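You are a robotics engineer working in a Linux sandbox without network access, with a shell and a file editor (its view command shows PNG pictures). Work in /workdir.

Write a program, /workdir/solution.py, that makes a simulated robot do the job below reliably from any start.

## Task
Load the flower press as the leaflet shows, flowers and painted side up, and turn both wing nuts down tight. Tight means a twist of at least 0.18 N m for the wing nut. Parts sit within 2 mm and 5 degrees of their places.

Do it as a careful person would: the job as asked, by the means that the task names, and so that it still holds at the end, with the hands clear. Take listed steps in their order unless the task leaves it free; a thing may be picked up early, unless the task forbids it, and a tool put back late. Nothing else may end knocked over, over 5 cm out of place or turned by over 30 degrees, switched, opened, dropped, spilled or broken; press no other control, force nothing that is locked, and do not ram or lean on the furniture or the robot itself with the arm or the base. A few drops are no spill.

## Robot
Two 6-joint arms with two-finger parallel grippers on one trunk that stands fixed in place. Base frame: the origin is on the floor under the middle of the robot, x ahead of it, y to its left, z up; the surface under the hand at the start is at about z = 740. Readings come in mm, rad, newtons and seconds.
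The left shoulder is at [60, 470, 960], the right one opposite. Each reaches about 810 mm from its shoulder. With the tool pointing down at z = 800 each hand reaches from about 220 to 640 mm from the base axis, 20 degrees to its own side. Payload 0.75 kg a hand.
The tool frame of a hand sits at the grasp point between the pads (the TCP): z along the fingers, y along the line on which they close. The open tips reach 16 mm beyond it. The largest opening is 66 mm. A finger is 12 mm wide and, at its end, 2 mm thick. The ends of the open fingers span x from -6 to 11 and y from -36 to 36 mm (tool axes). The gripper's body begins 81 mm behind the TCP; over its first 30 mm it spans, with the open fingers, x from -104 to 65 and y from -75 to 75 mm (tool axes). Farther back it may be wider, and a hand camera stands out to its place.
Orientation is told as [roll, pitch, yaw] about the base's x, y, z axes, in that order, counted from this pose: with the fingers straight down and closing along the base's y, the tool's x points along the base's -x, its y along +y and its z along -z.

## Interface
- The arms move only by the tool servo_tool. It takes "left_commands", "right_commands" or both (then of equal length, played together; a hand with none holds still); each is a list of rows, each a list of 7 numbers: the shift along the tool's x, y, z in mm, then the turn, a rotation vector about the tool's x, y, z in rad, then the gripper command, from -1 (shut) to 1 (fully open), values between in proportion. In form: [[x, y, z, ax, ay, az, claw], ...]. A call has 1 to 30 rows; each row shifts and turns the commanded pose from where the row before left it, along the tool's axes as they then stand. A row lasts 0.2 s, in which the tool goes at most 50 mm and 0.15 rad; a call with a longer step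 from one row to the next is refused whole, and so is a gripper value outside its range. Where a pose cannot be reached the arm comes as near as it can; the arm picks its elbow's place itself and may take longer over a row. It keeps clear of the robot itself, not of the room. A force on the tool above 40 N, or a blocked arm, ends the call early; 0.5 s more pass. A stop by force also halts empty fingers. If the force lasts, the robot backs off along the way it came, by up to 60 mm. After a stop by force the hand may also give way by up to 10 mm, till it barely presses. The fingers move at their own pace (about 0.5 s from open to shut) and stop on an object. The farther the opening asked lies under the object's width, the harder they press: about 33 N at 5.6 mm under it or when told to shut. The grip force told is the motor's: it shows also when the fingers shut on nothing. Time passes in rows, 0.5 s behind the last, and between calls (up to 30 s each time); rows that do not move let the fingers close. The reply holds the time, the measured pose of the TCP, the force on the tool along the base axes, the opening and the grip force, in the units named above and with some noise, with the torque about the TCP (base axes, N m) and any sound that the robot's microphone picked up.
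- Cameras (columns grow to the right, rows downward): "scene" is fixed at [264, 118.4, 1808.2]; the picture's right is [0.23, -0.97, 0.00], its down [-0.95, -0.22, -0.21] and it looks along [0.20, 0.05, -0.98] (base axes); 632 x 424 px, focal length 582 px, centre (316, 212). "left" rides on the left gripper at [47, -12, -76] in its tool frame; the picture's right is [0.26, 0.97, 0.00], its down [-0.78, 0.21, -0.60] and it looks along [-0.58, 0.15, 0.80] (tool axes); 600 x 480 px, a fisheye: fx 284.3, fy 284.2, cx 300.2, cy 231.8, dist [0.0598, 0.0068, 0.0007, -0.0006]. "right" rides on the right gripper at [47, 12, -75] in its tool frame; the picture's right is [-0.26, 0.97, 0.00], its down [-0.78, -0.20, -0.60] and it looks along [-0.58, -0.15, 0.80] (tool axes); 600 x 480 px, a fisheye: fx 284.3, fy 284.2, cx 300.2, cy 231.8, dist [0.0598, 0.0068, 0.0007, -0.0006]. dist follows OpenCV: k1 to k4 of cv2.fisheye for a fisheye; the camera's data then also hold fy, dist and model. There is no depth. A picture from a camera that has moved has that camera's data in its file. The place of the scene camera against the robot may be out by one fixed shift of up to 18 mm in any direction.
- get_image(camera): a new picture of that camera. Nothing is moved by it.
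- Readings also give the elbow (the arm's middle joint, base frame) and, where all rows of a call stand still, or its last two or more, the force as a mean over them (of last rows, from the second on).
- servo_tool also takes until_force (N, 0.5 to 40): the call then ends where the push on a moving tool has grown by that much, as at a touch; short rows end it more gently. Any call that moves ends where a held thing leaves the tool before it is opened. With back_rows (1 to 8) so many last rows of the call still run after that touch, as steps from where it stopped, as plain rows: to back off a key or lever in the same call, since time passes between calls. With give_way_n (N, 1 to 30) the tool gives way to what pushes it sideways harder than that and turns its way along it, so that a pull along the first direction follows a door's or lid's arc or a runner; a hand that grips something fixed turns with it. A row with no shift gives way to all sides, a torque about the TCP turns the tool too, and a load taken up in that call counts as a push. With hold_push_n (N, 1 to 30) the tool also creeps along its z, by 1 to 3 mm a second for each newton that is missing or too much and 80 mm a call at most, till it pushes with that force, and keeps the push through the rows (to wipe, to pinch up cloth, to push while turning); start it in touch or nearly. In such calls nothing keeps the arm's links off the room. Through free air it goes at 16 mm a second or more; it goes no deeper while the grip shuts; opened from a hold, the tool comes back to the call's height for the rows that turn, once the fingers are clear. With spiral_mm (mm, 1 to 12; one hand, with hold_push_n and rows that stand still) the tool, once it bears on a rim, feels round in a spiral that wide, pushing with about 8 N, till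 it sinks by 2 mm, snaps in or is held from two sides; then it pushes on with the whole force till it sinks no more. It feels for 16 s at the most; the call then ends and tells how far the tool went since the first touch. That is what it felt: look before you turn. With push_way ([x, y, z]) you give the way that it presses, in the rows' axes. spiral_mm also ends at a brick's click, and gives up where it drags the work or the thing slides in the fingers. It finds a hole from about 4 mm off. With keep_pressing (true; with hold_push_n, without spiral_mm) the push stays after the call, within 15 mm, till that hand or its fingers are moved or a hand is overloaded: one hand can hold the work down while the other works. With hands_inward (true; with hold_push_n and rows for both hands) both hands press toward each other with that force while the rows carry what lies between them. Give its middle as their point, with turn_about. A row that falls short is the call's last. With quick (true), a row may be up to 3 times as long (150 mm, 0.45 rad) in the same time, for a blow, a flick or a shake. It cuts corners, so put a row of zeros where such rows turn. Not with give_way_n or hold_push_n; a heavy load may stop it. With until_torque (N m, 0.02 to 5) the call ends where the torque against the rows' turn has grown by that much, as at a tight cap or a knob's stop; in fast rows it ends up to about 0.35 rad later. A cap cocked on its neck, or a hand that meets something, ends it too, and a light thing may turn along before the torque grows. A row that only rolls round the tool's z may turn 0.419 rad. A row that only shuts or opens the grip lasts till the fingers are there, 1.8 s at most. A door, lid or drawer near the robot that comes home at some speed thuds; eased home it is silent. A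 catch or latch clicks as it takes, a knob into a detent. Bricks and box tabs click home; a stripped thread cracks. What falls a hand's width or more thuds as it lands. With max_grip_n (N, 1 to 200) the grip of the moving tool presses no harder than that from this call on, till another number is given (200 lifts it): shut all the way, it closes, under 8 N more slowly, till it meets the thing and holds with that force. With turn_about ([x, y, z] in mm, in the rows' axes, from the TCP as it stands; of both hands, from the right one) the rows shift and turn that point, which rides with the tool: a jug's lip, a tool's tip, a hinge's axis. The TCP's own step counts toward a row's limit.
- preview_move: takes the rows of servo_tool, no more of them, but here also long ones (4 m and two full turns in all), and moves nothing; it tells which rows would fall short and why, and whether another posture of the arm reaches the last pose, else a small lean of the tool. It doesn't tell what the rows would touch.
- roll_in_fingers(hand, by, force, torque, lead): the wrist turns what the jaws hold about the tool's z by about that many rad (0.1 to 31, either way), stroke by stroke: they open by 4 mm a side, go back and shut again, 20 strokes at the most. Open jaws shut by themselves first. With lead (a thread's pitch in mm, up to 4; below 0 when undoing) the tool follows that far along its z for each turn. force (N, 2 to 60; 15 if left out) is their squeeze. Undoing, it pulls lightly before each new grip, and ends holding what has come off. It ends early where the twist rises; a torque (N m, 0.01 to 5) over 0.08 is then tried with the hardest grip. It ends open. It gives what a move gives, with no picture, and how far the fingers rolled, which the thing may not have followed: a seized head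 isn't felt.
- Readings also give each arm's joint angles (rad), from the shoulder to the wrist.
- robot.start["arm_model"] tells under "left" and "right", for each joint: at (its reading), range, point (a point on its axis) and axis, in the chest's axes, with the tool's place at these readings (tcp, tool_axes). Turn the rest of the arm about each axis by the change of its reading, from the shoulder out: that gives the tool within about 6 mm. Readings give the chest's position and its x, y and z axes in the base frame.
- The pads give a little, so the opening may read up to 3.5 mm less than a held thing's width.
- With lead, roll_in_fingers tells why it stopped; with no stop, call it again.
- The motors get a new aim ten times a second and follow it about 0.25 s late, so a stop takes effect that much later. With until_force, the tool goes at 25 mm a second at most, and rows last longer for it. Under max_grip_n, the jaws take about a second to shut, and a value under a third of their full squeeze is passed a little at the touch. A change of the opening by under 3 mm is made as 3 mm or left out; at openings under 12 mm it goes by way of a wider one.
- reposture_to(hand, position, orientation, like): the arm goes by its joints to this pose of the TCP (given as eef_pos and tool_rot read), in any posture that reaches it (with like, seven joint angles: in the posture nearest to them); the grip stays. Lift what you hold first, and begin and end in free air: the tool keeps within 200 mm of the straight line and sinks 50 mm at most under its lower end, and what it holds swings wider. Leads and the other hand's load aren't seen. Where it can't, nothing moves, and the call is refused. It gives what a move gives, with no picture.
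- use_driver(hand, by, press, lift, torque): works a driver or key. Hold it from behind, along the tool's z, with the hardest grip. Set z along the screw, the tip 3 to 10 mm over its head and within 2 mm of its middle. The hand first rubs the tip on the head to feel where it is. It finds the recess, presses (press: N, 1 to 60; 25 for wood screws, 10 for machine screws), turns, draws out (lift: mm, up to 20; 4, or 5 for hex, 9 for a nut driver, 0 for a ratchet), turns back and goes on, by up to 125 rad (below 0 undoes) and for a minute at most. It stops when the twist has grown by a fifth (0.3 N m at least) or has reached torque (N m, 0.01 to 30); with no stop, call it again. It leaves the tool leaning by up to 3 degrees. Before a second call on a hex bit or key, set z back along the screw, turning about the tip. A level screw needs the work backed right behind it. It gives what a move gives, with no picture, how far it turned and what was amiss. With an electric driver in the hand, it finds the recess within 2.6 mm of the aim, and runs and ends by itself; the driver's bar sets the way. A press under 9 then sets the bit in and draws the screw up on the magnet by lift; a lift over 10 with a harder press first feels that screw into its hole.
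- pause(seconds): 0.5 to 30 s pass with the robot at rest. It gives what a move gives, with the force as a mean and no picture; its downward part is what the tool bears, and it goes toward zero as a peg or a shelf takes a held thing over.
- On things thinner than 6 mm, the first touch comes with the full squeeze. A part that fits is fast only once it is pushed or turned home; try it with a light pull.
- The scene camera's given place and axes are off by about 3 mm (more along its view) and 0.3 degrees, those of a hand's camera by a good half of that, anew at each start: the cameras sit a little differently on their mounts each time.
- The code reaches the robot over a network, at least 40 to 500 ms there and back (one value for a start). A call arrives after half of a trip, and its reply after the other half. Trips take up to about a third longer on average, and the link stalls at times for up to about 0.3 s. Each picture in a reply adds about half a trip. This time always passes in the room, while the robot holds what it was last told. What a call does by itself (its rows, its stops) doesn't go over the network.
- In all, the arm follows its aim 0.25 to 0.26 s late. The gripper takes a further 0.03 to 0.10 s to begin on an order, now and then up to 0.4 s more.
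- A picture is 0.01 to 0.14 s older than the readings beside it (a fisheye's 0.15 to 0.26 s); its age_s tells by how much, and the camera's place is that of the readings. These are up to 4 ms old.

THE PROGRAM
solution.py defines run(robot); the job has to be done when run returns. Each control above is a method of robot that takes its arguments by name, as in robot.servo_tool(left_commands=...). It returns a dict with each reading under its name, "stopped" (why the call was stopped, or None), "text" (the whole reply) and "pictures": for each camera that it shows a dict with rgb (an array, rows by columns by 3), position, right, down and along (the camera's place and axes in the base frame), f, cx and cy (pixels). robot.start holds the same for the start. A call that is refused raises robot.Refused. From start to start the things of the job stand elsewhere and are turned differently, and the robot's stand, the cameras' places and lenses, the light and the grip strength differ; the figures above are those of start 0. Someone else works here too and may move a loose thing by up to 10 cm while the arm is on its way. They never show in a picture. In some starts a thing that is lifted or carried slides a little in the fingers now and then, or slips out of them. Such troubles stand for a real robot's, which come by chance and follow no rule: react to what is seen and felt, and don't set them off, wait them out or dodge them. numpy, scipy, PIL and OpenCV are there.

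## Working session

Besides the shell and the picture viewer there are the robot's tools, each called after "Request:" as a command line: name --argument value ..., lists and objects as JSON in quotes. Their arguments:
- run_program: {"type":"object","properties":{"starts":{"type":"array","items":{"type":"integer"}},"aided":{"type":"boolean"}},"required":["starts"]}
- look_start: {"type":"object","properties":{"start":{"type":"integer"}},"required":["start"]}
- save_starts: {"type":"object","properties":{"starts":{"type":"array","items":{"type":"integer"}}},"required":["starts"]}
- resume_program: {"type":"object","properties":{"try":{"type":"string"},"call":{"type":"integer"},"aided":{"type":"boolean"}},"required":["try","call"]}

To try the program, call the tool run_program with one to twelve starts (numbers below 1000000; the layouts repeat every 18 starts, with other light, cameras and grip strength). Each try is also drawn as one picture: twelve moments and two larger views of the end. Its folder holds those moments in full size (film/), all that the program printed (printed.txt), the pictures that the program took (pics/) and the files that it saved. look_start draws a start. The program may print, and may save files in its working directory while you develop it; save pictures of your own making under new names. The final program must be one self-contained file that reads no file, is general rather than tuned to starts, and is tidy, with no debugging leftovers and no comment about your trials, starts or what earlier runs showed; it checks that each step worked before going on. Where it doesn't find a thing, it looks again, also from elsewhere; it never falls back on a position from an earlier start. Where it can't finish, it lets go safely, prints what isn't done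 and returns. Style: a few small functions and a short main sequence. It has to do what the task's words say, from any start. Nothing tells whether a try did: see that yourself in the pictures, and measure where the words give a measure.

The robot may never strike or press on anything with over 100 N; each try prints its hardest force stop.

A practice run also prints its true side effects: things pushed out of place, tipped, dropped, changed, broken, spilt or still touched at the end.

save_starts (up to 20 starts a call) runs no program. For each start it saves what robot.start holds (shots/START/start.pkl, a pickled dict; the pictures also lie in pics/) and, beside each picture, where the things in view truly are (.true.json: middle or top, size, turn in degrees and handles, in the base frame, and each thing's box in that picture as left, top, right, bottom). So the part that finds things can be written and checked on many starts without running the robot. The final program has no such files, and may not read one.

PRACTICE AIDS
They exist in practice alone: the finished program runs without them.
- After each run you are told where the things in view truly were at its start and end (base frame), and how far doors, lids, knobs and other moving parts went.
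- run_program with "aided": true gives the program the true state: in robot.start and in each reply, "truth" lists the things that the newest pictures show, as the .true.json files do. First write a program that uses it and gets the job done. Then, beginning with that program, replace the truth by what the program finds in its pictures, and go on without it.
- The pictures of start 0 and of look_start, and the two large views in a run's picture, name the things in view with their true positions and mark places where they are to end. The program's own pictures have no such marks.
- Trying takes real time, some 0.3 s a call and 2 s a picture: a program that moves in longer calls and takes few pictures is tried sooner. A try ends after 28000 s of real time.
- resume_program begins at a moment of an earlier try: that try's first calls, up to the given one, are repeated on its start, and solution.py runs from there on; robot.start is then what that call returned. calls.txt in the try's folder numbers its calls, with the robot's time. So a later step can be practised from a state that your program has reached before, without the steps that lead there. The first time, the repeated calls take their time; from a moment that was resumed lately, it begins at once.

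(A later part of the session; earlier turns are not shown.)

```bash
cd /workdir && cat src/c_see.py src/d_find.py src/f_survey.py
```

```text
# ---------------------------------------------------------------- pictures

class View:
    """A picture of a hand camera, and the camera's pose in the frame in which things are sought."""

    def __init__(self, picture, side, joints, opening):
        self.side, self.joints, self.pose = side, joints, MOUNT[side]
        self.focal, self.centre = np.array([picture["f"], picture["fy"]]), np.array([picture["cx"], picture["cy"]])
        self.lens = np.r_[picture["dist"][::-1], 1]
        self.clear = self.free_of_fingers(picture["rgb"].shape[:2], opening)
        rgb = cv2.GaussianBlur(picture["rgb"].astype(np.float32), (0, 0), .6) + 2
        r, g, b = cv2.split(rgb)
        table = (g > .97 * r) & (g > 1.1 * b) & (g > 50) & (self.clear > 0)
        self.rgb = rgb / np.median(rgb[table] if table.any() else rgb.reshape(-1, 3), 0)
        r, g, b = cv2.split(self.rgb)
        self.contrast = cv2.merge([200 * (r - g), 130 * (r / 2 + g / 2 - b), 25 * (r + g + b)])

    def free_of_fingers(self, shape, opening):
        rows, columns = np.indices(shape)
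        clear = (np.hypot(columns - self.centre[0], rows - self.centre[1]) < 340) & (rows < 410)
        clear = clear.astype(np.uint8)
        share = np.linspace(0, 1, 6)[:, None, None, None]
        hull = (FINGER[:, None] * share + FINGER * (1 - share)).reshape(-1, 3) + (0, opening / 2, 0)
        for sign in (1, -1):
            cv2.fillConvexPoly(clear, cv2.convexHull(self.pixels(np.eye(4), hull * (1, sign, 1)).astype(np.int32)), 0)
        return cv2.erode(clear, np.ones((11, 11), np.uint8)).astype(np.float32)

    def pixels(self, pose, points):
        p = place(inv(self.pose) @ pose, points)
        off_axis = np.hypot(p[..., 0], p[..., 1]) + 1e-9
        angle = np.arctan2(off_axis, p[..., 2])
        return p[..., :2] * (angle * np.polyval(self.lens, angle ** 2) / off_axis)[..., None] * self.focal + self.centre

    def colours(self, pose, points):
        """For a 2-D array of points: tint (red and blue, against the table's), brightness and whether seen."""
        pixels = self.pixels(pose, points)
        rgb = sample(self.rgb, pixels) + 1e-3
        return np.log(rgb[..., ::2] / rgb[..., 1:2]), rgb[..., 1], sample(self.clear, pixels) > .99


def grid(half_x, half_y, step):
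    x, y = np.meshgrid(np.arange(-half_x, half_x + step / 2, step), np.arange(-half_y, half_y + step / 2, step))
    return np.dstack([x, y, 0 * x])


def sample(image, pixels):
    return cv2.remap(image, pixels.astype(np.float32), None, cv2.INTER_LINEAR)


def ring(centre, radius, count):
    """Outline of a level circle: rows of point, tangent and weight."""
    a = np.linspace(0, 2 * np.pi, count, endpoint=False)
    return np.c_[centre + radius * np.c_[np.cos(a), np.sin(a), 0 * a], -np.sin(a), np.cos(a), 0 * a, 1 + 0 * a]


def line(start, end, count, weight=1.):
    way = np.subtract(end, start, dtype=float)
    return np.c_[start + np.outer((np.arange(count) + .5) / count, way), np.tile([*way / norm(way), weight], (count, 1))]


def slab(eye, thickness):
    """Outline of a plate whose top is at z = 0; where a side shows, its edges are less distinct."""
    corners = np.array([(1, -1), (1, 1), (-1, 1), (-1, -1), (1, -1)]) * (85, 27)
    sides = []
    for a, b in zip(corners, corners[1:]):
        shows = (eye[:2] - (a + b) / 2) @ (a + b) > 0
        for z in {-thickness * shows, 0 if thickness > 8 else -thickness * shows}:
            sides.append(line((*a, z), (*b, z), 45, .2 if shows else 1))
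    return np.vstack(sides)


def plate_outline(thickness):
    return lambda eye: np.vstack([slab(eye, thickness)] + [ring((x, 0, 0), 3.7, 20) for x in BOLTS])


def bolt_outline(eye, x, low):
    """The flanks of a bolt, the far rim of its chamfer and its flat tip."""
    away = np.array([x - eye[0], -eye[1], 0])
    sine = min(3 / norm(away), 1)
    away /= norm(away)
    flanks = [(x, 0, 0) + 3 * (side * np.sqrt(1 - sine ** 2) * np.cross((0, 0, 1), away) - sine * away) for side in (1, -1)]
    rim = ring((x, 0, BOLT_LENGTH - 1), 3, 20)
    return np.vstack([line(p + (0, 0, low + 2.5), p + (0, 0, BOLT_LENGTH - 1.5), int((BOLT_LENGTH - low) / 1.5)) for p in flanks]
                     + [rim[(rim[:, :3] - (x, 0, 0)) @ away > -3 * sine], ring((x, 0, BOLT_LENGTH), 2, 16)])


def bolts_outline(stack, bolts=BOLTS):
    return lambda eye: np.vstack([bolt_outline(eye, x, stack) for x in bolts])


def press_outline(stack):
    """Outline of the base, whose top is at z = 0, under a stack of some height."""
    return lambda eye: np.vstack([slab(eye, THICKNESS["base"] + stack) + (0, 0, stack, 0, 0, 0, 0), bolts_outline(stack)(eye)])


def washer_outline(eye):
    """Of each of its two walls, the rim that shows against the ground."""
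    rows = np.vstack([ring(0, 9, 40), ring(0, 3.5, 20)])
    rows[:, 2] = -2 * ((rows[:, :2] @ eye[:2] > 0) == (np.arange(60) < 40))
    return rows


def nut_outline(eye):
    """Rims of the hub and of the wings: z is the nut's axis, from its foot, and y runs along the wings."""
    parts, face = [], 1.4 * np.sign(eye[0])
    for z, radius, faces in ((0, 7, eye[2] < 0), (8.3, 6, eye[2] > 8.3)):
        rim = ring((0, 0, z), radius, 24)
        parts += [rim, ring((0, 0, z), 3.4, 16)] if faces else [rim[rim[:, :2] @ eye[:2] > 0]]
    for side in (1, -1):
        for (y, z), (y2, z2) in zip(WING, WING[1:]):
            shows = (z2 - z) * (side * eye[1] - y) > (y2 - y) * (eye[2] - z)
            parts += [line((x, side * y, z), (x, side * y2, z2), 5, .5 if shows else 1) for x in (face, -face)[:1 + shows]]
    return np.vstack(parts)


OUTLINES = {kind: plate_outline(thickness) for kind, thickness in THICKNESS.items()}
OUTLINES.update(base=press_outline(0), washer=washer_outline, nut=nut_outline)


def trace(view, pose, outline, radius):
    """Finds the edge across each point of an outline, within so many pixels."""
    rows = outline((inv(pose) @ view.pose)[:3, 3])
    pixels = view.pixels(pose, rows[:, :3])
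    along = view.pixels(pose, rows[:, :3] + .1 * rows[:, 3:6]) - pixels
    along /= norm(along, axis=1, keepdims=True) + 1e-12
    across = along[:, ::-1] * (-1, 1)
    steps = np.arange(-radius - 1, radius + 1.1, .5)
    spots = pixels[:, None] + across[:, None] * steps[:, None]
    profile = sum(sample(view.contrast, spots + k * along[:, None]) for k in (-1, 0, 1)) / 3
    slope = norm(profile[:, 2:] - profile[:, :-2], axis=2)
    best = np.argmax(slope[:, 1:-1] * np.exp(-.5 * (steps[2:-2] / radius) ** 2), 1)
    a, b, c = (slope[np.arange(len(rows)), best + k] for k in range(3))
    offset = steps[2 + best] + .5 * np.clip(.5 * (a - c) / np.minimum(a - 2 * b + c, -1e-6), -1, 1)
    seen = sample(view.clear, spots).min(1) > .99
    return rows[seen, :3], (pixels + across * offset[:, None])[seen], across[seen], rows[seen, 6], b[seen] > 4


def fit(views, guess, outline, slack, radii=(12, 8, 5, 3, 2, 2)):
    """Moves a pose until its outline lies on the pictures' edges; slack is how far off the guess may be.

    Gives the pose, its information matrix and the share of the visible outline that was matched.
    """
    pose, prior = guess, np.diag(1 / np.square(slack))
    for radius in radii:
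        traces = [trace(view, pose, outline, radius) for view in views]
        worth, found = (np.concatenate([t[k] for t in traces]) for k in (3, 4))

        def misses(M):
            return np.concatenate([((view.pixels(M, points) - edge) * across).sum(1)
                                   for view, (points, edge, across, *_) in zip(views, traces)])

        slopes = np.stack([misses(pose @ twist(1e-4 * e)) for e in np.eye(6)], 1)
        slopes = (slopes - misses(pose)[:, None]) / 1e-4
        for _ in range(3):
            miss = misses(pose)
            pull = slopes.T * worth * found / (1 + (miss / (.2 * radius)) ** 2) * (2 / radius) ** 2
            information = pull @ slopes
            pose = pose @ twist(-np.linalg.solve(information + prior, pull @ miss + prior @ untwist(inv(guess) @ pose)))
    return pose, information, worth[found & (abs(misses(pose)) < .8)].sum() / (worth.sum() + 8)


def best_fit(view, guesses, *arguments):
    return max((fit([view], guess, *arguments) for guess in guesses), key=lambda found: found[2])


def around(pose, span):
    return [shift(x, y) @ pose for x in {-span, 0, span} for y in {-span, 0, span}]


# ---------------------------------------------------------------- finding things

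class Thing:
    """A part of the press: its kind, its pose, the information matrix of that pose and how well its outline matched."""

    def __init__(self, kind, pose, information=None, matched=0):
        self.kind, self.pose, self.information, self.matched = kind, pose, information, matched


def spot_shapes(mask, seen, step, inner, outer, span, least):
    """Places and turns at which a map's mask fills one shape and is empty in a rim around it, best first."""
    size = int(norm(outer, axis=1).max() / step) + 1
    angles = np.arange(0, span, span / 30) if span > 1 else [0]
    scores = []
    for angle in angles:
        kernels = np.zeros((2, 2 * size + 1, 2 * size + 1), np.float32)
        for kernel, corners in zip(kernels, (inner, outer)):
            corners = corners @ turn("z", angle)[:2, :2].T / step + size
            cv2.fillPoly(kernel, [np.round(corners * 16).astype(np.int32)], 1, shift=4)
        kernels[1] -= cv2.dilate(kernels[0], np.ones((5, 5), np.uint8))
        filled, spilt = (cv2.filter2D(np.where(seen, mask, unknown).astype(np.float32), -1, kernel / kernel.sum())
                         for kernel, unknown in zip(kernels, (.6, .3)))
        scores.append(filled - spilt)
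    best, which = np.max(scores, 0), np.argmax(scores, 0)
    peaks = np.argwhere((best > least) & (best == cv2.dilate(best, np.ones((size | 1, size | 1), np.uint8))))
    return [(tuple(p), angles[which[tuple(p)]]) for p in sorted(peaks, key=lambda p: -best[tuple(p)])]


def box(half_x, half_y):
    return np.array([(1., 1), (-1, 1), (-1, -1), (1, -1)]) * (half_x, half_y)


def kind_of_plate(view, pose):
    """Tells a plate by the colour of its margin, its flowers and its bolts or holes; None if it is no plate."""
    points = grid(81, 23, 1)
    tint, light, seen = view.colours(pose, points)
    x, y = abs(points[..., 0]), abs(points[..., 1])
    if seen.mean() < .65:
        return None
    margin = seen & (y > 19)
    red, blue = ground = np.median(tint[margin], 0)
    flowers = tint[seen & (x < 55) & (y < 16) & (norm(tint - ground, axis=2) > .25)]
    stems, _, stems_seen = view.colours(pose, [[(b, 0, z) for z in range(10, 46, 2)] for b in BOLTS])
    metal = (norm(stems - METAL, axis=2) < .17) & stems_seen
    holes = [light[seen & (np.hypot(points[..., 0] - b, y) < 2.5)] for b in BOLTS]
    holes = [np.median(hole) < .82 * np.median(light[margin]) for hole in holes if len(hole) > 15]
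    plain = len(flowers) < 300
    if plain and red > .3 and blue < 0 and metal.sum() > max(.6 * stems_seen.sum(), 10):
        return "base"
    if not holes or not all(holes):
        return None
    if plain:
        return "pad" if red > .3 and blue < 0 else None
    if blue > 0:
        return "fern" if red > .25 else "daisy"
    return "violet" if np.median(flowers[:, 1]) > .4 else "board"


def table_map(view, height, step):
    """The table below a view as a map: its points, their tint, and which of them are well seen."""
    span = min(1.7 * (view.pose[2, 3] - TABLE), 450)
    points = grid(span, span, step) + (*view.pose[:2, 3], height)
    tint, _, seen = view.colours(np.eye(4), points)
    seen &= (norm(points - view.pose[:3, 3], axis=2) < 2 * (view.pose[2, 3] - TABLE)) & (abs(points[..., 0] - 520) < 330) & (abs(points[..., 1]) < 760)
    x, y, width, height = cv2.boundingRect(seen.astype(np.uint8))
    part = np.s_[max(y - 20, 0):y + height + 20, max(x - 20, 0):x + width + 20]
    return points[part], tint[part], seen[part]


def find_plates(view):
    points, tint, seen = table_map(view, TABLE + 16, 2.5)
    plates = []
    for at, yaw in spot_shapes(norm(tint, axis=2) > .2, seen, 2.5, box(82, 24), box(96, 38), np.pi, .42):
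        pose = fit([view], flat(*points[at], yaw), OUTLINES["pad"], LOOSE)[0]
        kind = kind_of_plate(view, pose)
        if kind:
            level = flat(*points[at][:2], RESTING.get(kind, TABLE + 12), heading(pose))
            pose, information, matched = max((fit([view], start, OUTLINES[kind], LOOSE, (8, 5, 3, 2, 2)) for start in (pose, level)), key=lambda found: found[2])
            if matched > (.6 if kind == "base" else .7) and all(norm(pose[:3, 3] - other.pose[:3, 3]) > 30 for other in plates):
                plates.append(Thing(kind, pose, information, matched))
    return plates


def find_washers(view):
    """Washers on their rests, with the y axis along the rest."""
    points, tint, seen = table_map(view, TABLE + 16, 1.25)
    washers = []
    for at, _ in spot_shapes(norm(tint - METAL, axis=2) < .18, seen, 1.25, ring(0, 8, 12)[:, :2], ring(0, 15, 12)[:, :2], .1, .5):
        pose, information, matched = fit([view], shift(*points[at]), washer_outline, LEVEL, (4, 3, 2))
        turns = np.radians(np.arange(0, 360, 5))
        scores = []
        for yaw in turns:
            rest = grid(28, 47, 2)
            wood, _, shown = view.colours(pose @ turn("z", yaw) @ shift(0, 22, -10), rest)
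            inside = (abs(rest[..., 0]) < 20) & (abs(rest[..., 1]) < 39)
            scores.append(np.mean(((wood[..., 0] > .3) == inside) & shown))
        if matched > .55 and max(scores) > .65:
            washers.append(Thing("washer", pose @ turn("z", turns[np.argmax(scores)]), information, matched))
    return washers


def find_nuts(view):
    """Wing nuts that lie on their side."""
    points, tint, seen = table_map(view, TABLE + 7, 1.25)
    grey = (norm(tint - METAL, axis=2) < .2) & (norm(tint, axis=2) > .17)
    half = np.vstack([(0, 0), WING, (0, 8)])
    shape = np.vstack([half, half[::-1] * (-1, 1)])[:, ::-1] - (9, 0)
    nuts = []
    for at, yaw in spot_shapes(grey, seen, 1.25, shape, box(16, 24), 2 * np.pi, .55):
        guess = flat(*points[at], yaw) @ shift(x=-9) @ turn("y", np.pi / 2)
        pose, information, matched = fit([view], guess, nut_outline, (.3, 5, 5, .3, .01, .01), (4, 3, 2))
        around = view.colours(shift(*pose[:3, 3] + 9 * pose[:3, 2]), ring(0, 22, 40)[None, :, :3])[0]
        wings = view.colours(pose, [[(0, y, z) for y in (-13, -11, 11, 13) for z in (8, 10, 12, 14)]])[0]
        if matched > .62 and np.mean(norm(around, axis=2) < .17) > .6 and norm(np.median(wings[0], 0) - METAL) < .17:
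            nuts.append(Thing("nut", pose, information, matched))
    return nuts


# ---------------------------------------------------------------- the survey

def hand(x, y, z, yaw=0., tilt=0.):
    """Tool pose; yaw is where its camera looks, and a negative tilt points the fingers that way too."""
    return flat(x, y, z, yaw) @ DOWN @ turn("y", tilt)


def bearing(arm, point):
    return np.arctan2(*(point[:2] - SHOULDER[arm.side][:2])[::-1])


class Job:
    """Both arms, and what is known of the table."""

    def __init__(self, robot):
        rig = Rig(robot)
        self.arms = [Arm(rig, "left"), Arm(rig, "right")]
        self.things, self.busy, self.table = [], list(self.arms), Table()
        self.press, self.layers = None, []

    def use(self, arm):
        """Parks the other arm at its side of the table."""
        for other in self.busy:
            if other is not arm:
                rise(other, 880)
                other.move(hand(330, 470 * other.sign, 980))
        self.busy = [arm]
        return arm

    def wanted(self):
        """The kinds of the things that should lie on the table."""
        return ["base", *LAYERS[len(self.layers):], "washer", "washer", "nut", "nut"]

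    def stack(self):
        return sum(THICKNESS[kind] for kind in self.layers)

    def all(self, kind):
        return [thing for thing in self.things if thing.kind == kind]


def aloft(arm, pose, height=CLEAR):
    """A pose raised to a height, and drawn toward the shoulder as far as that takes."""
    inward = flat(0, 0, 0, bearing(arm, pose[:3, 3]))[:3, 0] * -1
    for back in range(0, 200, 5):
        raised = shift(*back * inward + (0, 0, max(height - pose[2, 3], 0))) @ pose
        if arm.solve(raised)[2] > BEND + .25:
            break
    return raised


def rise(arm, height=CLEAR):
    if arm.pose()[2, 3] < height - 8:
        return arm.move(aloft(arm, arm.pose(), height), straight=True, pace=.6)


def travel(arm, goal, height=CLEAR):
    """Goes to a pose over the top of all that is on the table."""
    stopped = rise(arm, height) or arm.move(aloft(arm, goal, height))
    if stopped or goal[2, 3] < height and arm.move(goal, straight=True, pace=.6):
        raise Trouble("the arm was stopped on its way")


SWEEPS = ([(420, y, -90, tilt) for y, tilt in ((120, -20), (110, 0), (210, 0), (330, 0), (460, 0), (590, 0), (700, 0))],
          [(x, y, 0, 0) for x, y in ((270, 560), (400, 560), (540, 500), (520, 260), (400, 140), (270, 120))],
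          [(x, y, -70, tilt) for x, y, tilt in ((330, 60, -10), (330, 200, 0), (520, 180, -15), (560, 280, 0), (560, 400, 0), (500, 530, 0), (400, 660, 0))])


def sweep(job, arm, number):
    """Yields views of the arm's half of the table; each number gives other ones."""
    job.use(arm).grip(10)
    for x, y, yaw, tilt in SWEEPS[number]:
        travel(arm, hand(x, y * arm.sign, 1020, np.radians(yaw) * arm.sign, np.radians(tilt)))
        yield arm.look()


def circle(job, arm, point):
    """Yields near views of a point, with the hand turned and tilted in many ways."""
    job.use(arm)
    for yaw, tilt, distance in ((-1.5, 0, 110), (-.8, -.4, 130), (0, -.1, 110), (.8, .3, 140), (1.5, -.3, 110), (2.4, .5, 90)):
        for back in np.linspace(0, .5, 11):
            aim = point + back * (SHOULDER[arm.side] - point) * (1, 1, 0)
            M = hand(*aim, bearing(arm, point) + arm.sign * yaw, tilt) @ shift(z=-distance)
            if arm.reaches(M):
                arm.move(M)
                yield arm.look()
                break


def take_stock(job, views=()):
    """Lists the things on the table and maps it, looking from more places while some are missing."""
    views, found, done = list(views), [], 0
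    for number in range(len(SWEEPS)):
        if number or not views:
            views += [view for arm in job.arms for view in sweep(job, arm, number)]
        for view in views[done:]:
            for thing in find_plates(view) + find_washers(view) + find_nuts(view):
                if thing.pose[0, 3] < 775:
                    found.append(thing)
        done = len(views)
        wanted, job.things = job.wanted(), []
        for thing in sorted(found, key=lambda thing: -thing.matched):
            if thing.kind in wanted and all(norm((thing.pose - other.pose)[:2, 3]) > 25 for other in job.all(thing.kind)):
                wanted.remove(thing.kind)
                job.things.append(thing)
        note("groups", wanted, [(t.kind, round(t.matched, 2), *t.pose[:3, 3].round().tolist()) for t in job.things])
        if not wanted:
            break
    job.table = Table(views)


def look_at(job, arm, point, distance=80):
    """A view of a point from above, from as near as the arm gets."""
    poses = (hand(*point, bearing(arm, point) + yaw, tilt) @ shift(15, 0, -distance - back)
             for back in (0, 50, 100, 150) for tilt in (0, -.3, -.6, -.8) for yaw in (0, .6, -.6, 1.2, -1.2))
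    travel(job.use(arm), next((pose for pose in poses if arm.reaches(pose)), arm.pose()), TABLE + 130)
    return arm.look()


def study(arm, view):
    """Keeps a view's plates for calibrate, and gives them."""
    plates = [plate for plate in find_plates(view) if plate.kind in RESTING]
    for plate in plates:
        arm.remember(view, plate)
    return plates


def survey(job):
    """Calibrates both arms on the plates and lists the things on the table."""
    views, plates = [], []
    for arm in job.arms:
        for view in sweep(job, arm, 0):
            views.append((arm, view))
            plates += study(arm, view)
        near = [plate.pose[:3, 3] for plate in plates if plate.kind != "base" and (plate.pose[1, 3] - 80) * arm.sign > 0]
        for view in circle(job, arm, np.mean(near, 0)):
            study(arm, view)
        calibrate([arm])
    middle = min(plates, key=lambda plate: abs(plate.pose[1, 3]) + plate.pose[0, 3]).pose[:3, 3]
    for arm in job.arms[::-1]:
        views.append((arm, look_at(job, arm, middle, 140)))
        study(*views[-1])
    calibrate(job.arms)
    take_stock(job, [arm.posed(view) for arm, view in views])
```

```bash
cd /workdir && cat src/g_plan.py src/h_skills.py src/i_steps.py
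```

```text
# ---------------------------------------------------------------- planning

class Table:
    """A map of where the table is bare."""

    def __init__(self, views=()):
        self.points = grid(400, 800, CELL) + (550, 0, TABLE + 5)
        self.bare = self.points[..., 0] < 230
        for view in views:
            tint, _, seen = view.colours(np.eye(4), self.points)
            near = norm(self.points - view.pose[:3, 3], axis=2) < 2 * (view.pose[2, 3] - TABLE)
            self.bare |= seen & near & (norm(tint, axis=2) < .17)

    def cells(self, points):
        return (points[..., :2] - self.points[0, 0, :2]) / CELL

    def heights(self, things, gone=()):
        """Height of the top of whatever stands on each cell."""
        heights = np.where(self.bare, TABLE, TABLE + 19).astype(np.float32)
        for thing in [*gone, *(thing for thing in things if thing not in gone)]:
            corners = place(thing.pose, BOUNDS[thing.kind])
            outline = cv2.convexHull(np.round(self.cells(corners)).astype(np.int32))
            cv2.fillConvexPoly(heights, outline, TABLE if thing in gone else corners[:, 2].max())
        return heights

    def under(self, heights, points):
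        return sample(heights, self.cells(points)[None])[0]


def block(half_x, half_y, low, high):
    return np.array([(*corner, z) for corner in box(half_x, half_y) for z in (low, high)])


BOUNDS = {kind: block(87, 29, -thickness, 0) for kind, thickness in THICKNESS.items()}
BOUNDS.update(base=block(89, 31, -14, BOLT_LENGTH), washer=block(9, 9, -2, 0), nut=block(9, 19, -2, 19))
BODY = np.array([(x, y, z) for xs, half, z in (((-22, 0, 22), 78, -70), ((40, 58), 22, -68), ((66,), 22, -80), ((-104, -90, -75, -60), 35, -86))
                 for x in xs for y in np.linspace(-half, half, half // 7 + 1)])


def fingers(opening):
    return np.array([(x, side * (opening / 2 + y), z) for z, (left, right), thick in
                     ((16, (-2.5, 7.5), 2), (8, (-5, 10), 5), (0, (-8, 12), 7), (-20, (-16, 16), 14), (-55, (-32, 32), 24))
                     for x in np.linspace(left, right, 3) for y in (0, thick) for side in (1, -1)])


class Grasp:
    """A way to hold a thing: the tool's pose in the thing's frame, the width held, and how little it is liked."""

    def __init__(self, point, width, cost, yaw=0, tilt=0, lean=0):
        yaw, tilt, lean = np.radians([yaw, tilt, lean])
        self.pose = flat(*point, yaw) @ DOWN @ turn("y", tilt) @ turn("x", lean) @ shift(*-PINCH)
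        self.width, self.opening, self.cost = width, min(width + 12, 66), cost
        self.fingers = fingers(self.opening)


def grasps(thing):
    if thing.kind == "base":
        return [Grasp((bolt, 0, 30), 6, (tilt / 25) ** 2, yaw, -tilt)
                for bolt in BOLTS for yaw in range(0, 360, 15) for tilt in (0, 15, 30, 42, 52)]
    if thing.kind == "washer":
        return [Grasp((0, 0, 0), 18, (tilt / 15) ** 2 + abs(yaw) / 10, flip + yaw, -tilt)
                for flip in (0, 180) for yaw in (0, 15, -15) for tilt in (0, 10, 20, 30)]
    if thing.kind == "nut":
        return ([Grasp((0, 0, 12), 34, 0, flip, tilt) for flip in (0, 180) for tilt in range(-140, 141, 5)]
                + [Grasp((0, 0, 6), 12, 4, yaw, 0, lean) for lean in (90, -90) for yaw in range(0, 360, 5)])
    z = -min(THICKNESS[thing.kind] / 2, 4)
    return [Grasp((-end * x, 0, z), 54, cost + (tilt / 15) ** 2 + abs(lean) / 2, 90 - 90 * end, -tilt, lean)
            for x, cost in ((28, 0), (14, .5), (60, 1)) for end in (1, -1) for tilt in (0, 10, 20, 28, 36, 44) for lean in (0, 8, -8)]


def strain(job, arm, pose, grasp, heights):
    """How awkward a pose of the hand is; infinite where it is out of reach or its body meets something."""
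    body, tips = place(pose, BODY), place(pose, grasp.fingers)
    if tips[:, 2].min() < TABLE or np.any(body[:, 2] < np.maximum(job.table.under(heights, body) + 6, TABLE + 13)) or not arm.reaches(pose):
        return np.inf
    q = arm.solve(pose)
    return (.03 * np.maximum(job.table.under(heights, tips) - tips[:, 2], 0).sum() + max(abs(q[5]) - 2, 0) * 3
            + max(BEND + .8 - q[2], 0) * 2 + (1 - abs(pose[2, 2])))


def plan(job, things, goals, choices=grasps):
    """The best arm, thing, grasp and goal; goals gives pairs of a cost and a pose for a thing."""
    best, least = None, np.inf
    for thing in things:
        heights, picks = job.table.heights(job.things, [thing]), []
        for grasp in choices(thing):
            lift = max(TABLE + 1.5 - place(thing.pose @ grasp.pose, grasp.fingers)[:, 2].min(), 0)
            grasp.pose = inv(thing.pose) @ shift(z=lift) @ thing.pose @ grasp.pose
            picks += [(grasp.cost + .2 * lift + strain(job, arm, thing.pose @ grasp.pose, grasp, heights), arm, grasp)
                      for arm in job.arms if lift < 6]
        heights = job.table.heights([other for other in job.things if other is not job.press], [thing])
        ends = sorted(goals(thing), key=lambda end: end[0])
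        for cost, arm, grasp in sorted(picks, key=lambda pick: pick[0]):
            for extra, goal in ends:
                if cost + extra >= least - .05:
                    break
                total = cost + extra + strain(job, arm, goal @ grasp.pose, grasp, heights)
                if total < least:
                    best, least = (arm, thing, grasp, goal), total
    note("plan", best and (best[0].side, best[1].kind, best[1].pose[:3, 3].round(), best[2].cost, round(least, 1), best[3][:3, 3].round()))
    return best


def room(job, gone, more=()):
    """A function that tells how far points of the table are from anything that stands on it."""
    bare = job.table.heights([*job.things, *more], gone) <= TABLE
    distance = cv2.distanceTransform(cv2.medianBlur(bare.astype(np.uint8), 3), cv2.DIST_L2, 5) * CELL
    return lambda points: job.table.under(distance, np.array(points))


def work_places(job, gone):
    """Poses for the base, with their costs: on bare table, and where both arms reach both bolts."""
    distance, places = room(job, gone), []
    for x in range(257, 400, 8):
        for y in range(-90, 91, 15):
            for yaw in (0, -.15, .15, -.3, .3):
                pose = flat(x, y, RESTING["base"], np.pi / 2 + yaw)
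                bolts = place(pose, [(bolt, 0, 0) for bolt in BOLTS])
                far = np.array([[norm((bolt - shoulder)[:2]) for bolt in bolts] for shoulder in SHOULDER.values()])
                gap = distance(place(pose, grid(85, 27, 9).reshape(-1, 3))).min()
                if gap > 8 and bolts[:, 0].min() > 254 and far.min(1).max() < 560:
                    places.append((max(40 - gap, 0) / 8 + np.maximum(far - 585, 0).sum() / 20 + abs(x - 273) / 100 + abs(y) / 100 + abs(yaw), pose))
    return sorted(places, key=lambda place: place[0])[:6]


def nut_places(job, nut, upright):
    """Poses on bare table, out of the press's way, in which a nut may be put down."""
    distance = room(job, [nut], [Thing("base", job.site)])
    spots = grid(90, 345, 15).reshape(-1, 3) + (370, 0, TABLE)
    far = np.array([norm((spots - shoulder)[:, :2], axis=1) for shoulder in SHOULDER.values()])
    costs = np.maximum(90 - distance(spots), 0) / 15 + norm(spots - nut.pose[:3, 3], axis=1) / 400 + 9 * (distance(spots) < 30)
    costs += np.maximum(far.min(0) - 480, 0) / 40 + 9 * (far.min(0) > 575)
    chosen = []
    for i in np.argsort(costs):
        if len(chosen) < 8 and all(norm(spots[i] - spots[j]) > 70 for j in chosen):
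            chosen.append(i)
    if upright:
        stances = [(lean ** 2 * 12, shift(z=7 * abs(lean)) @ turn("y", lean)) for lean in (0, -.17, .17, -.35, .35)]
    else:
        stances = [(0, shift(-9, 0, 7) @ turn("y", np.pi / 2))]
    return [(costs[i] + cost, flat(*spots[i], yaw) @ stance) for i in chosen for yaw in np.radians(np.arange(0, 360, 45)) for cost, stance in stances]


# ---------------------------------------------------------------- handling things

DIP = np.eye(6)[1]


def slack(thing):
    """How far a thing that lies in view may be from where it is thought to be."""
    if thing.kind == "washer":
        return 5, 5, .5, .02, .02, .01
    if thing.kind == "nut":
        return (5, 5, .5, .01, .01, .3) if thing.pose[2, 2] > .7 else (.5, 5, 5, .3, .02, .1)
    return 10, 10, 3, .04, .04, .1


def refit(view, thing, span=0):
    """Measures a thing anew, seeking it within span mm of its place."""
    starts = [shift(x, y) @ thing.pose for x in {-span, 0, span} for y in {-span, 0, span}]
    radii = (4, 3, 2, 2) if thing.kind in ("nut", "washer") else (10, 6, 3, 2, 2)
    pose, _, matched = max((fit([view], start, OUTLINES[thing.kind], slack(thing), radii) for start in starts), key=lambda found: found[2])
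    note("refit", thing.kind, untwist(inv(thing.pose) @ pose) * (1, 1, 1, 1e3, 1e3, 1e3), round(matched, 2))
    record("fit", thing.kind, pose)
    if matched < .4:
        raise Trouble(f"the {thing.kind} is not where it was")
    thing.pose = pose


def in_hand(arm):
    """Measures how the load sits in the fingers."""
    view, kind = arm.look(), arm.load.kind
    pinch = shift(*PINCH)
    slips = [np.eye(4)] + [pinch @ turn("y", tilt) @ inv(pinch) for tilt in (.1, -.1)] + [shift(z=z) for z in (2, -2)]
    spread = (2, 2, 2, .15, .15, .05) if kind in THICKNESS else (.7, .7, .1, .02, .02, .02)
    pose, _, matched = best_fit(view, [arm.pose() @ slip @ arm.held for slip in slips[:5 if kind in THICKNESS else 1]], OUTLINES[kind], spread, (6, 4, 3, 2, 2))
    note("in hand", kind, untwist(inv(arm.pose()) @ pose @ inv(arm.held)) * (1, 1, 1, 1e3, 1e3, 1e3), round(matched, 2), arm.read("width"), (inv(arm.pose()) @ pose)[:3, 3])
    record("fit", kind, pose)
    if matched < .35 or not arm.holds():
        raise Trouble(f"the {kind} is not in the fingers")
    arm.held = inv(arm.pose()) @ pose


def pick(job, arm, thing, grasp):
    job.use(arm).grip(grasp.opening)
    travel(arm, aloft(arm, thing.pose @ grasp.pose @ shift(z=-55), 0))
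    for back, span, within in ((18, 4, 3), (0, 0, 1.2)):
        refit(arm.look(), thing, span)
        if arm.settle(thing.pose @ grasp.pose @ shift(z=-back), within, straight=True, pace=.4):
            raise Trouble(f"the hand was stopped on its way to the {thing.kind}")
    arm.held = inv(arm.pose()) @ thing.pose
    note("at grasp", untwist(inv(thing.pose @ grasp.pose) @ arm.pose()) * (1, 1, 1, 1e3, 1e3, 1e3))
    arm.grip(0, FORCE[thing.kind])
    arm.load, arm.grasp = thing, grasp
    if not arm.holds():
        raise Trouble(f"the fingers missed the {thing.kind}")
    if rise(arm, arm.pose()[2, 3] + 30):
        raise Trouble(f"the {thing.kind} did not come up")
    in_hand(arm)


def release(arm):
    """Opens the fingers and draws them back."""
    arm.grip(arm.grasp.opening)
    arm.load = None
    arm.move(aloft(arm, arm.pose() @ shift(z=-50), 0), straight=True, pace=.5)


def set_down(arm, goal):
    thing = arm.load
    travel(arm, shift(z=25) @ goal @ inv(arm.held))
    in_hand(arm)
    arm.settle(shift(z=5) @ goal @ inv(arm.held), 2, straight=True, pace=.4)
    arm.move(shift(z=-.5) @ goal @ inv(arm.held), straight=True, pace=.15, touching=True)
    note("set down", untwist(inv(goal) @ arm.pose() @ arm.held) * (1, 1, 1, 1e3, 1e3, 1e3))
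    release(arm)
    thing.pose = goal


def carry(job, arm, thing, grasp, goal):
    """Moves a thing to another place on the table."""
    pick(job, arm, thing, grasp)
    job.table.bare |= job.table.heights([], [thing]) <= TABLE
    set_down(arm, goal)
    if thing.kind == "nut" and goal[2, 2] > .7:
        thing.pose = flat(*goal[:2, 3], TABLE, heading(goal))
    refit(look_at(job, arm, thing.pose[:3, 3]), thing, 4)


def measure_press(job, view, span=0, bolts=BOLTS):
    """Measures the press, and then its bolts alone."""
    pose, _, matched = best_fit(view, around(job.press.pose, span), press_outline(job.stack()), (5, 5, 1.5, .003, .003, .1), (10, 6, 4, 2, 2))
    fine, _, metal = fit([view], pose, bolts_outline(job.stack(), bolts), (.5, .5, .1, .001, .001, .007 * len(bolts) - .006), (3, 2, 2))
    note("press", untwist(inv(job.press.pose) @ pose) * (1, 1, 1, 1e3, 1e3, 1e3), untwist(inv(pose) @ fine) * (1, 1, 1, 1e3, 1e3, 1e3), round(matched, 2), round(metal, 2))
    record("fit", job.stack(), fine)
    if matched < .45:
        raise Trouble("the press is not where it was")
    job.press.pose = flat(*fine[:2, 3], RESTING["base"], heading(fine))
    return fine


def rehearse(job, arm, grasp, goal, bolts):
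    """Measures the bolts with the empty hand, from where it will bring them a part; goal is in the press's frame."""
    job.use(arm).grip(66)
    if len(bolts) == 1:
        measure_press(job, look_at(job, arm, job.press.pose[:3, 3] + (0, 0, job.stack())), 6)
    travel(arm, shift(z=6) @ job.press.pose @ goal @ grasp.pose)
    return measure_press(job, arm.look(), 6 * (len(bolts) - 1), bolts) @ goal


def line_up(arm, goal, holes):
    """Stops just above a pose, such that a dip of the shoulder alone takes the holes to their places."""
    targets = place(goal, holes)

    def miss(q):
        a, b = (place(arm.tool(q + dip * DIP), holes) for dip in (0, .01))
        return (a + (b - a) * (targets - a)[:, 2:] / (b - a)[:, 2:] - targets)[:, :2].ravel()

    arm.settle(arm.tool(arm.solve(goal) - .01 * DIP), 1.5, pace=.3)
    for attempt in range(20):
        q = arm.joints()
        error = miss(q)
        if abs(error).max() < .25 + .025 * attempt:
            break
        slopes = np.stack([miss(q + 1e-4 * e) - error for e in np.eye(6)[3:]], 1) / 1e-4
        q[3:] -= np.linalg.lstsq(slopes, error, rcond=.05)[0]
        arm.move(arm.tool(q))
    note("lined up", attempt, error, (place(arm.pose(), holes) - targets)[:, 2])


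def thread_on(arm, goal, holes):
    """Lowers the load's holes over the bolts' tips, which they meet at goal; tells whether they went on."""
    line_up(arm, goal @ inv(arm.held), place(arm.held, holes))
    arm.look()
    q = arm.joints()
    q[1] = arm.solve(goal @ inv(arm.held))[1] + .015
    arm.move(arm.tool(q), pace=.04, touching=True)
    in_hand(arm)
    sunk = (place(goal, holes) - place(arm.pose() @ arm.held, holes))[:, 2]
    note("SUNK", arm.load.kind, sunk, arm.read("contact_force"))
    return sunk.min() > 2.5


def slide_down(arm, depth):
    """Lowers the load along the bolts and lets it go."""
    arm.move(shift(z=-depth) @ arm.pose(), straight=True, pace=.2, touching=True)
    in_hand(arm)
    release(arm)


# ---------------------------------------------------------------- the steps of the job

def must(chosen, what):
    if not chosen:
        raise Trouble(f"found no way to take {what}")
    return chosen


def stand_nuts(job):
    """Stands the wing nuts on their hubs, out of the press's way."""
    job.site = must(work_places(job, job.all("nut") + job.all("base")), "the base to a bare place")[0][1]
    for nut in job.all("nut"):
        for _ in range(3):
            if nut.pose[2, 2] < .7:
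                carry(job, *must(plan(job, [nut], lambda nut: nut_places(job, nut, True))
                                 or plan(job, [nut], lambda nut: nut_places(job, nut, False)), "a wing nut"))


def bring_base(job):
    def places(base):
        return [(cost, pose @ turn("z", flip)) for cost, pose in work_places(job, [base]) for flip in (0, np.pi)]

    chosen = must(plan(job, job.all("base"), places), "the base")
    carry(job, *chosen)
    job.press = chosen[1]
    for arm in sorted(job.arms, key=lambda arm: arm is not chosen[0]):
        arm.sightings = [sighting for sighting in arm.sightings if sighting[0] != "base"]
        study(arm, look_at(job, arm, job.press.pose[:3, 3], 130))
    calibrate(job.arms)


def add_layer(job, kind):
    thickness = THICKNESS[kind]
    top = job.stack() + thickness + (2 if kind == "board" else 5)
    arm, plate, grasp, goal = must(plan(job, job.all(kind), lambda plate: [
        (0, job.press.pose @ flat(0, 0, top, flip)) for flip in (0, np.pi)]), f"the {kind}")
    on_tips = shift(z=BOLT_LENGTH - .5 + thickness - top) @ inv(job.press.pose) @ goal
    goal = rehearse(job, arm, grasp, on_tips, BOLTS)
    pick(job, arm, plate, grasp)
    holes = [(bolt, 0, -thickness) for bolt in BOLTS]
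    for _ in range(2):
        travel(arm, shift(z=12) @ goal @ inv(arm.held))
        in_hand(arm)
        if thread_on(arm, goal, holes):
            slide_down(arm, (arm.pose() @ arm.held)[2, 3] - RESTING["base"] - top)
            job.things.remove(plate)
            job.layers.append(kind)
            measure_press(job, arm.look())
            return
    raise Trouble(f"the {kind} did not go over the bolts")


def add_washer(job, bolt):
    top = job.stack() + 7
    arm, washer, grasp, goal = must(plan(job, job.all("washer"), lambda washer: [
        (0, job.press.pose @ flat(bolt, 0, top, yaw)) for yaw in np.radians(np.arange(0, 360, 15))]), "a washer")
    goal = rehearse(job, arm, grasp, shift(z=BOLT_LENGTH + 1.5 - top) @ inv(job.press.pose) @ goal, [bolt])
    pick(job, arm, washer, grasp)
    travel(arm, shift(z=12) @ goal @ inv(arm.held))
    in_hand(arm)
    if not thread_on(arm, goal, [(0, 0, -2)]):
        raise Trouble("the washer did not go over its bolt")
    slide_down(arm, (arm.pose() @ arm.held)[2, 3] - RESTING["base"] - top)
    job.things.remove(washer)
    measure_press(job, arm.look(), 0, [bolt])


def let_go(job):
    """Puts back what a hand still holds, and lifts the hands clear."""
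    for arm in job.busy:
        try:
            if arm.holds():
                set_down(arm, arm.load.pose)
        except Trouble:
            pass
        arm.load = None
        arm.grip(min(arm.read("width") + 12, 66))
        rise(arm)
```

```bash
cd /workdir && cat exp/nutlib.py exp/e13.py exp/e11.py exp/dbg.py ed.py show.py dev2.py; cat runs/018_start8/notes.txt | tail -40
```

```text
ROLL = np.eye(6)[5]


def nut_grasps(nut):
    return [Grasp((PINCH[0] * side, 0, 12), 34, 0, 90 + 90 * side) for side in (1, -1)]


def status(arm, tag):
    r = arm.rig.reply
    note(tag, "t", r["time"], "lag", (arm.aim - arm.joints() - sag(arm.joints())) * 1e3, "q5", arm.joints()[5].round(3), "pos", arm.pose()[:3, 3], "F", arm.read("contact_force"), "T", arm.read("torque"), "w", arm.read("width"),
         [t for t in r["text"].split("\n") if "sound" in t or "heard" in t])


def seat_nut(job, bolt):
    arm, nut, grasp, goal = must(plan(job, job.all("nut"), lambda nut: [
        (0, job.press.pose @ flat(bolt, 0, BOLT_LENGTH, yaw)) for yaw in np.radians(np.arange(0, 360, 15))], nut_grasps), "a nut")
    goal = goal @ turn("z", arm.solve(goal @ grasp.pose)[5] + np.pi / 2)
    goal = rehearse(job, arm, grasp, inv(job.press.pose) @ goal, [bolt])
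    pick(job, arm, nut, grasp)
    travel(arm, shift(z=12) @ goal @ inv(arm.held))
    in_hand(arm)
    line_up(arm, goal @ inv(arm.held), place(arm.held, [(0, 0, 0)]))
    status(arm, "lined")
    note("goal", goal[:3, 3], "nut", (arm.pose() @ arm.held)[:3, 3])
    return arm, goal



def roll(arm, by, step=.4, **options):
    count = int(abs(by) / step) + 1
    return arm.send([arm.aim + by * (k + 1) / count * ROLL for k in range(count)], **options)


def see_nut(arm, guess, tag=""):
    view = arm.look()
    pose, _, m = best_fit(view, [guess @ turn("z", a) for a in (0, .15, -.15)], nut_outline, (1.5, 1.5, 1.5, .05, .05, .2), (5, 3, 2, 2))
    record("fit", "nut", pose)
    note("nut", tag, pose[:3, 3], "in tool", (inv(arm.pose()) @ pose)[:3, 3], "tilt", pose[:2, 2], "yaw", round(heading(pose), 2), round(m, 2))
    truth = [(t["name"], t["centre"], t["yaw"], t.get("tilt")) for t in arm.rig.reply.get("truth", []) if "nut" in t["name"] or "base" in t["name"]]
    note("   ", truth)
    return pose



def body(robot):
    job = Job(robot)
    restore(job, "/workdir/runs/017_start8/state_103.pkl")
    side, held, goal = pickle.load(open("/workdir/runs/017_start8/nut.pkl", "rb"))
    arm = job.arms[side == "right"]
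    arm.load, arm.held, arm.grasp = job.all("nut")[0], held, nut_grasps(None)[0]
    in_hand(arm)
    line_up(arm, goal @ inv(arm.held), place(arm.held, [(0, 0, 0)]))
    q = arm.joints()
    q[1] = arm.solve(goal @ inv(arm.held))[1] + .015
    arm.move(arm.tool(q), pace=.04, touching=True)
    status(arm, "dipped")
    note("goal", goal[:3, 3], "nut", (arm.pose() @ arm.held)[:3, 3])
    see_nut(arm, arm.pose() @ arm.held)
    arm.send([arm.aim + .02 * DIP] * 3)
    status(arm, "pressed")
    for k in range(4):
        roll(arm, np.pi / 4, .15)
        status(arm, "rolled")
        note(arm.rig.reply["text"][-400:] if k == 0 else "")
    pose = see_nut(arm, arm.pose() @ arm.held)
    arm.send([arm.aim - .035 * DIP] * 3)
    status(arm, "eased")
    for k in range(3):
        arm.grip(48, 200)
        status(arm, "opened")
        roll(arm, -np.pi)
        status(arm, "back")
        pose = see_nut(arm, pose)
        arm.grip(0, 25)
        status(arm, "shut")
        roll(arm, np.pi, .3)
        status(arm, "rolled")
        pose = see_nut(arm, pose)


def body(robot):
    job = Job(robot)
    survey(job)
    save(job)
    steps = [(stand_nuts,), (bring_base,), *[(add_layer, kind) for kind in LAYERS], *[(add_washer, bolt) for bolt in BOLTS]]
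    for step, *arguments in steps:
        for attempt in range(2):
            note("STEP", step.__name__, *arguments, "t", job.arms[0].rig.reply["time"], "call", job.arms[0].rig.calls)
            try:
                step(job, *arguments)
                break
            except Trouble as why:
                note("TROUBLE", why)
                let_go(job)
        else:
            return
        save(job)
    let_go(job)
    save(job)


import pickle
LOG = []
def record(*a): LOG.append(a)
def note(*a):
    LOG.append(("note", " ".join(map(str, a))))
    with open("notes.txt", "a") as f: print(*a, file=f)
def dump(): pickle.dump(LOG, open("log.pkl", "wb"))
def save(job):
    state = dict(things=[(t.kind, t.pose) for t in job.things], press=job.things.index(job.press) if job.press in job.things else None, bare=job.table.bare, layers=list(job.layers),
                 site=getattr(job, "site", None), busy=[a.side for a in job.busy], arms=[(a.errors, a.aim, a.claw, a.sightings) for a in job.arms])
    pickle.dump(state, open(f"state_{job.arms[0].rig.calls}.pkl", "wb"))
def restore(job, path):
    state = pickle.load(open(path, "rb"))
    job.things = [Thing(*t) for t in state["things"]]
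    job.press = None if state["press"] is None else job.things[state["press"]]
    job.table.bare, job.layers, job.site = state["bare"], state["layers"], state["site"]
    job.busy = [a for a in job.arms if a.side in state["busy"]]
    for a, (errors, aim, claw, sightings) in zip(job.arms, state["arms"]):
        a.adjust(errors); a.aim, a.claw, a.sightings = aim, claw, sightings
class Counting:
    def __init__(self, robot, rig): self.robot, self.rig, self.start = robot, rig, robot.start
    def __getattr__(self, name):
        def call(**arguments):
            self.rig.calls += 1
            return getattr(self.robot, name)(**arguments)
        return call
_init = Rig.__init__
def _counting(self, robot): self.calls = 0; _init(self, Counting(robot, self))
Rig.__init__ = _counting
np.set_printoptions(precision=2, suppress=True, linewidth=200)
def run(robot):
    import traceback
    try: body(robot)
    except Exception: note(traceback.format_exc()); print("EXCEPTION, see notes")
    finally: dump()
def sub(f,a,b,n=1):
    s=open(f).read(); assert a in s,(f,a); open(f,'w').write(s.replace(a,b) if n==0 else s.replace(a,b,n))
def between(f,a,b,new):
    s=open(f).read();i=s.index(a);j=s.index(b,i) if b else len(s);open(f,'w').write(s[:i]+new+s[j:])
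K,C,D,E,F,G,H,I=[f'/workdir/src/{x}.py' for x in('a0_const','c_see','d_find','e_arm','f_survey','g_plan','h_skills','i_steps')]
"""show.py RUN START 'note prefix' nth count [crop x0 y0 x1 y1 scale cols]: pictures (with the fits made on them) after the nth such note"""
from dev2 import *
def entries(run,s): return pickle.load(open(f'/workdir/runs/{run}_start{s}/log.pkl','rb'))
def shots(L,prefix,nth=0):
    i=[k for k,e in enumerate(L) if e[0]=='note' and e[1].startswith(prefix)][nth] if prefix else 0
    out=[]
    for e in L[i:]:
        if e[0]=='pic': out.append([e,[]])
        if e[0]=='fit' and out: out[-1][1].append(e[1:])
    return out
def view(e):
    v=View(e[3],e[1],e[4],e[5]);v.pose=e[6];v.mount=e[7];v.raw=e[3]['rgb'];v.tool=v.pose@inv(v.mount);return v
def outline_of(k): return OUTLINES[k] if isinstance(k,str) else press_outline(k)
if __name__=='__main__':
    a=sys.argv;S=shots(entries(a[1],a[2]),a[3],int(a[4]))
    idx=eval(a[5]);idx=range(idx) if isinstance(idx,int) else idx
    x0,y0,x1,y1,sc,cols=[float(x) for x in a[6:]] or (0,0,600,480,.7,3)
    ims=[]
    for k in idx:
        e,F=S[k];im=draw(view(e),[('',p,outline_of(kk)) for kk,p in F],max(sc,1));z=max(sc,1)
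        im=im[int(y0*z):int(y1*z),int(x0*z):int(x1*z)].copy();cv2.putText(im,str(k),(3,16),0,.6,(255,255,0),2);ims.append(im)
    sheet(ims,int(cols),min(sc,1))
from a22 import *
for f in('e_arm','f_survey','g_plan','h_skills','i_steps'): exec(open(f'/workdir/src/{f}.py').read())
def note(*a): print(*a)
def record(*a): pass
class FakeArm(Arm):
    def __init__(self,side):
        self.side,self.sign,self.sightings=side,1 if side=='left' else -1,[];self.adjust(0*ERRORS)
def calibrated(V):
    arms={s:FakeArm(s) for s in('left','right')}
    for v in V:
        a=arms[v.side];a.posed(v)
        for p in find_plates(v): a.remember(v,p)
    for a in arms.values(): calibrate([a])
    calibrate(list(arms.values()))
    return arms
def survey_views(run,s):
    V=[]
    for e in pickle.load(open(f'/workdir/runs/{run}_start{s}/log.pkl','rb')):
        if e[0]=='note' and e[1].startswith('groups'): break
        if e[0]=='pic':
            v=View(e[3],e[1],e[4],e[5]);v.raw=e[3]['rgb'];V.append(v)
    return V
def stored(f):
    for k,L in pickle.load(open(f,'rb')).items():
        def gen(L=L):
            for side,q,raw,pose,focal,centre,lens,op in L:
                v=View(dict(f=focal[0],fy=focal[1],cx=centre[0],cy=centre[1],dist=list(lens[:4][::-1]),rgb=raw),side,q,op);v.pose,v.raw=pose,raw;yield v
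        yield k,gen()
right_width: 32.7
right_grip_force: 23.0
right_joint angles: [1.1, 0.524, 0.0, 1.641, -0.003, 0.955, -0.78]
right_elbow: [152.1, -289.9, 1190.1]
right joints allow a turn about the tool's z of: [3.84, -2.269]
chest position: [0.0, -0.0, 959.9]
chest axes: [[1.0, 0.0, 0.0], [0.0, 1.0, 0.0], [0.0, 0.0, 1.0]]
rolled t 956.0 lag [ 0.06 25.68  1.4  -0.33 -0.39  4.91] q5 0.005 pos [266.54 -69.71 821.21] F [0.4, -0.7, 8.1] T [-0.11, 0.19, 0.05] w 32.7 []

rolled t 957.8 lag [ 1.11 25.65  0.62  0.34 -0.28  4.14] q5 0.791 pos [266.93 -70.21 821.01] F [-1.5, -6.2, 7.6] T [0.24, -0.01, 0.03] w 32.7 []

rolled t 959.6 lag [ 0.92 25.53  0.02  2.   -0.9   8.33] q5 1.572 pos [266.93 -70.62 820.82] F [-0.4, -2.7, 9.8] T [-0.03, -0.1, 0.13] w 32.7 []

nut  [265.88 -70.26 798.49] in tool [ 1.17 -0.16 22.32] tilt [0. 0.] yaw 2.67 0.63
    [('press base', [271.0, -1.0, 771.0], 88.0, 0), ('wing nut', [340.0, 208.0, 749.0], 136.0, 0), ('wing nut', [269.0, -71.0, 807.0], -118.0, 0)]
eased t 961.1 lag [ 0.89 -9.11  0.57  0.99 -4.9  -1.14] q5 1.582 pos [266.53 -71.01 821.13] F [3.8, 4.5, -3.4] T [-0.17, 0.0, 0.05] w 32.7 []
opened t 962.5 lag [ 1.06 -8.78 -3.3  -1.39  0.66 -1.65] q5 1.582 pos [266.12 -71.11 820.33] F [1.9, 1.5, -4.6] T [0.22, -0.18, 0.03] w 47.7 []
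back t 964.8 lag [ 1.44 -7.9  -3.3  -3.81 -2.25 -3.51] q5 -1.557 pos [265.71 -71.4  820.74] F [-0.1, -0.3, -4.3] T [0.08, -0.06, -0.03] w 47.7 []
nut  [265.86 -70.68 797.93] in tool [-0.2  -0.8  22.81] tilt [0.01 0.01] yaw 2.67 0.77
    [('press base', [271.0, -1.0, 771.0], 88.0, 0), ('wing nut', [340.0, 208.0, 749.0], 136.0, 0), ('wing nut', [269.0, -71.0, 807.0], -118.0, 0)]
shut t 967.4 lag [ 0.83 -7.69 -2.05  2.28 -1.71 -2.5 ] q5 -1.558 pos [266.63 -71.21 821.13] F [1.9, 2.7, 0.3] T [-0.12, 0.11, 0.0] w 32.7 []
rolled t 970.2 lag [ 0.34 -7.67 -0.03 -3.   -3.67 13.54] q5 1.567 pos [265.83 -70.4  821.62] F [-1.2, 0.0, -0.6] T [0.0, -0.17, 0.09] w 32.7 []
nut  [266.1  -70.89 798.69] in tool [-0.48 -0.25 22.93] tilt [0.01 0.01] yaw 2.66 0.71
    [('press base', [272.0, -2.0, 772.0], 88.0, 0), ('wing nut', [340.0, 208.0, 749.0], 136.0, 0), ('wing nut', [269.0, -71.0, 807.0], 63.0, 0)]
opened t 971.7 lag [ 0.22 -6.31 -1.31 -0.17 -1.77 -1.16] q5 1.582 pos [266.23 -70.51 821.91] F [1.6, 2.3, -3.4] T [-0.11, 0.13, -0.01] w 47.7 []
back t 973.9 lag [ -0.4   -5.9   -0.85   1.3   -4.73 -12.18] q5 -1.549 pos [266.03 -70.81 822.22] F [-1.5, -3.0, -3.0] T [0.09, -0.08, 0.06] w 47.7 []
nut  [266.84 -71.48 798.28] in tool [ 0.96  0.14 23.94] tilt [0.01 0.  ] yaw 2.72 0.72
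    [('press base', [272.0, -2.0, 771.0], 88.0, 0), ('wing nut', [340.0, 208.0, 749.0], 136.0, 0), ('wing nut', [269.0, -72.0, 806.0], 62.0, 0)]
shut t 976.7 lag [-0.24 -6.28  0.67 -1.39 -4.77 -1.52] q5 -1.559 pos [265.93 -70.2  822.41] F [1.3, 2.3, 0.1] T [-0.23, 0.19, 0.01] w 32.7 []
rolled t 979.5 lag [ 0.11 -5.24 -0.42 -2.92 -3.69 10.27] q5 1.57 pos [265.83 -70.2  822.61] F [0.4, 1.2, -0.8] T [-0.02, 0.06, 0.05] w 32.7 []
nut  [267.75 -71.39 797.87] in tool [-2.27 -0.14 24.74] tilt [-0.03  0.01] yaw 2.69 0.3
    [('press base', [273.0, -1.0, 771.0], 85.0, 0), ('wing nut', [340.0, 208.0, 749.0], 136.0, 0), ('wing nut', [268.0, -70.0, 807.0], -117.0, 0)]
opened t 981.0 lag [-1.11 -4.42 -1.13  1.07 -3.86 -2.16] q5 1.583 pos [265.84 -70.4  822.81] F [1.3, 0.1, -4.3] T [0.26, -0.15, 0.06] w 47.7 []
back t 983.4 lag [ 0.31 -3.78 -0.67  0.08  0.13 -6.79] q5 -1.554 pos [266.73 -69.7  823.19] F [3.3, 5.5, -1.9] T [-0.07, 0.07, -0.07] w 47.7 []
nut  [268.2  -71.46 797.21] in tool [ 2.09  0.95 25.97] tilt [-0.06  0.02] yaw 2.83 0.34
    [('press base', [274.0, -1.0, 771.0], 85.0, 0), ('wing nut', [340.0, 208.0, 749.0], 136.0, 0), ('wing nut', [268.0, -71.0, 806.0], -117.0, 0)]
shut t 986.0 lag [-0.17 -3.05 -1.2   1.16 -0.08 -2.86] q5 -1.558 pos [266.64 -69.8  823.39] F [0.7, 0.9, 0.0] T [0.09, -0.14, 0.05] w 32.7 []
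rolled t 988.8 lag [-0.81 -3.78  0.55 -1.76 -3.07 11.71] q5 1.569 pos [265.94 -69.5  823.49] F [-1.5, -2.0, 0.1] T [0.27, -0.25, 0.12] w 32.7 []
nut  [266.12 -69.86 797.1 ] in tool [-0.32 -0.3  26.39] tilt [-0.    0.01] yaw 2.73 0.66
    [('press base', [275.0, -1.0, 771.0], 85.0, 0), ('wing nut', [340.0, 208.0, 749.0], 136.0, 0), ('wing nut', [269.0, -70.0, 806.0], 66.0, 0)]
```

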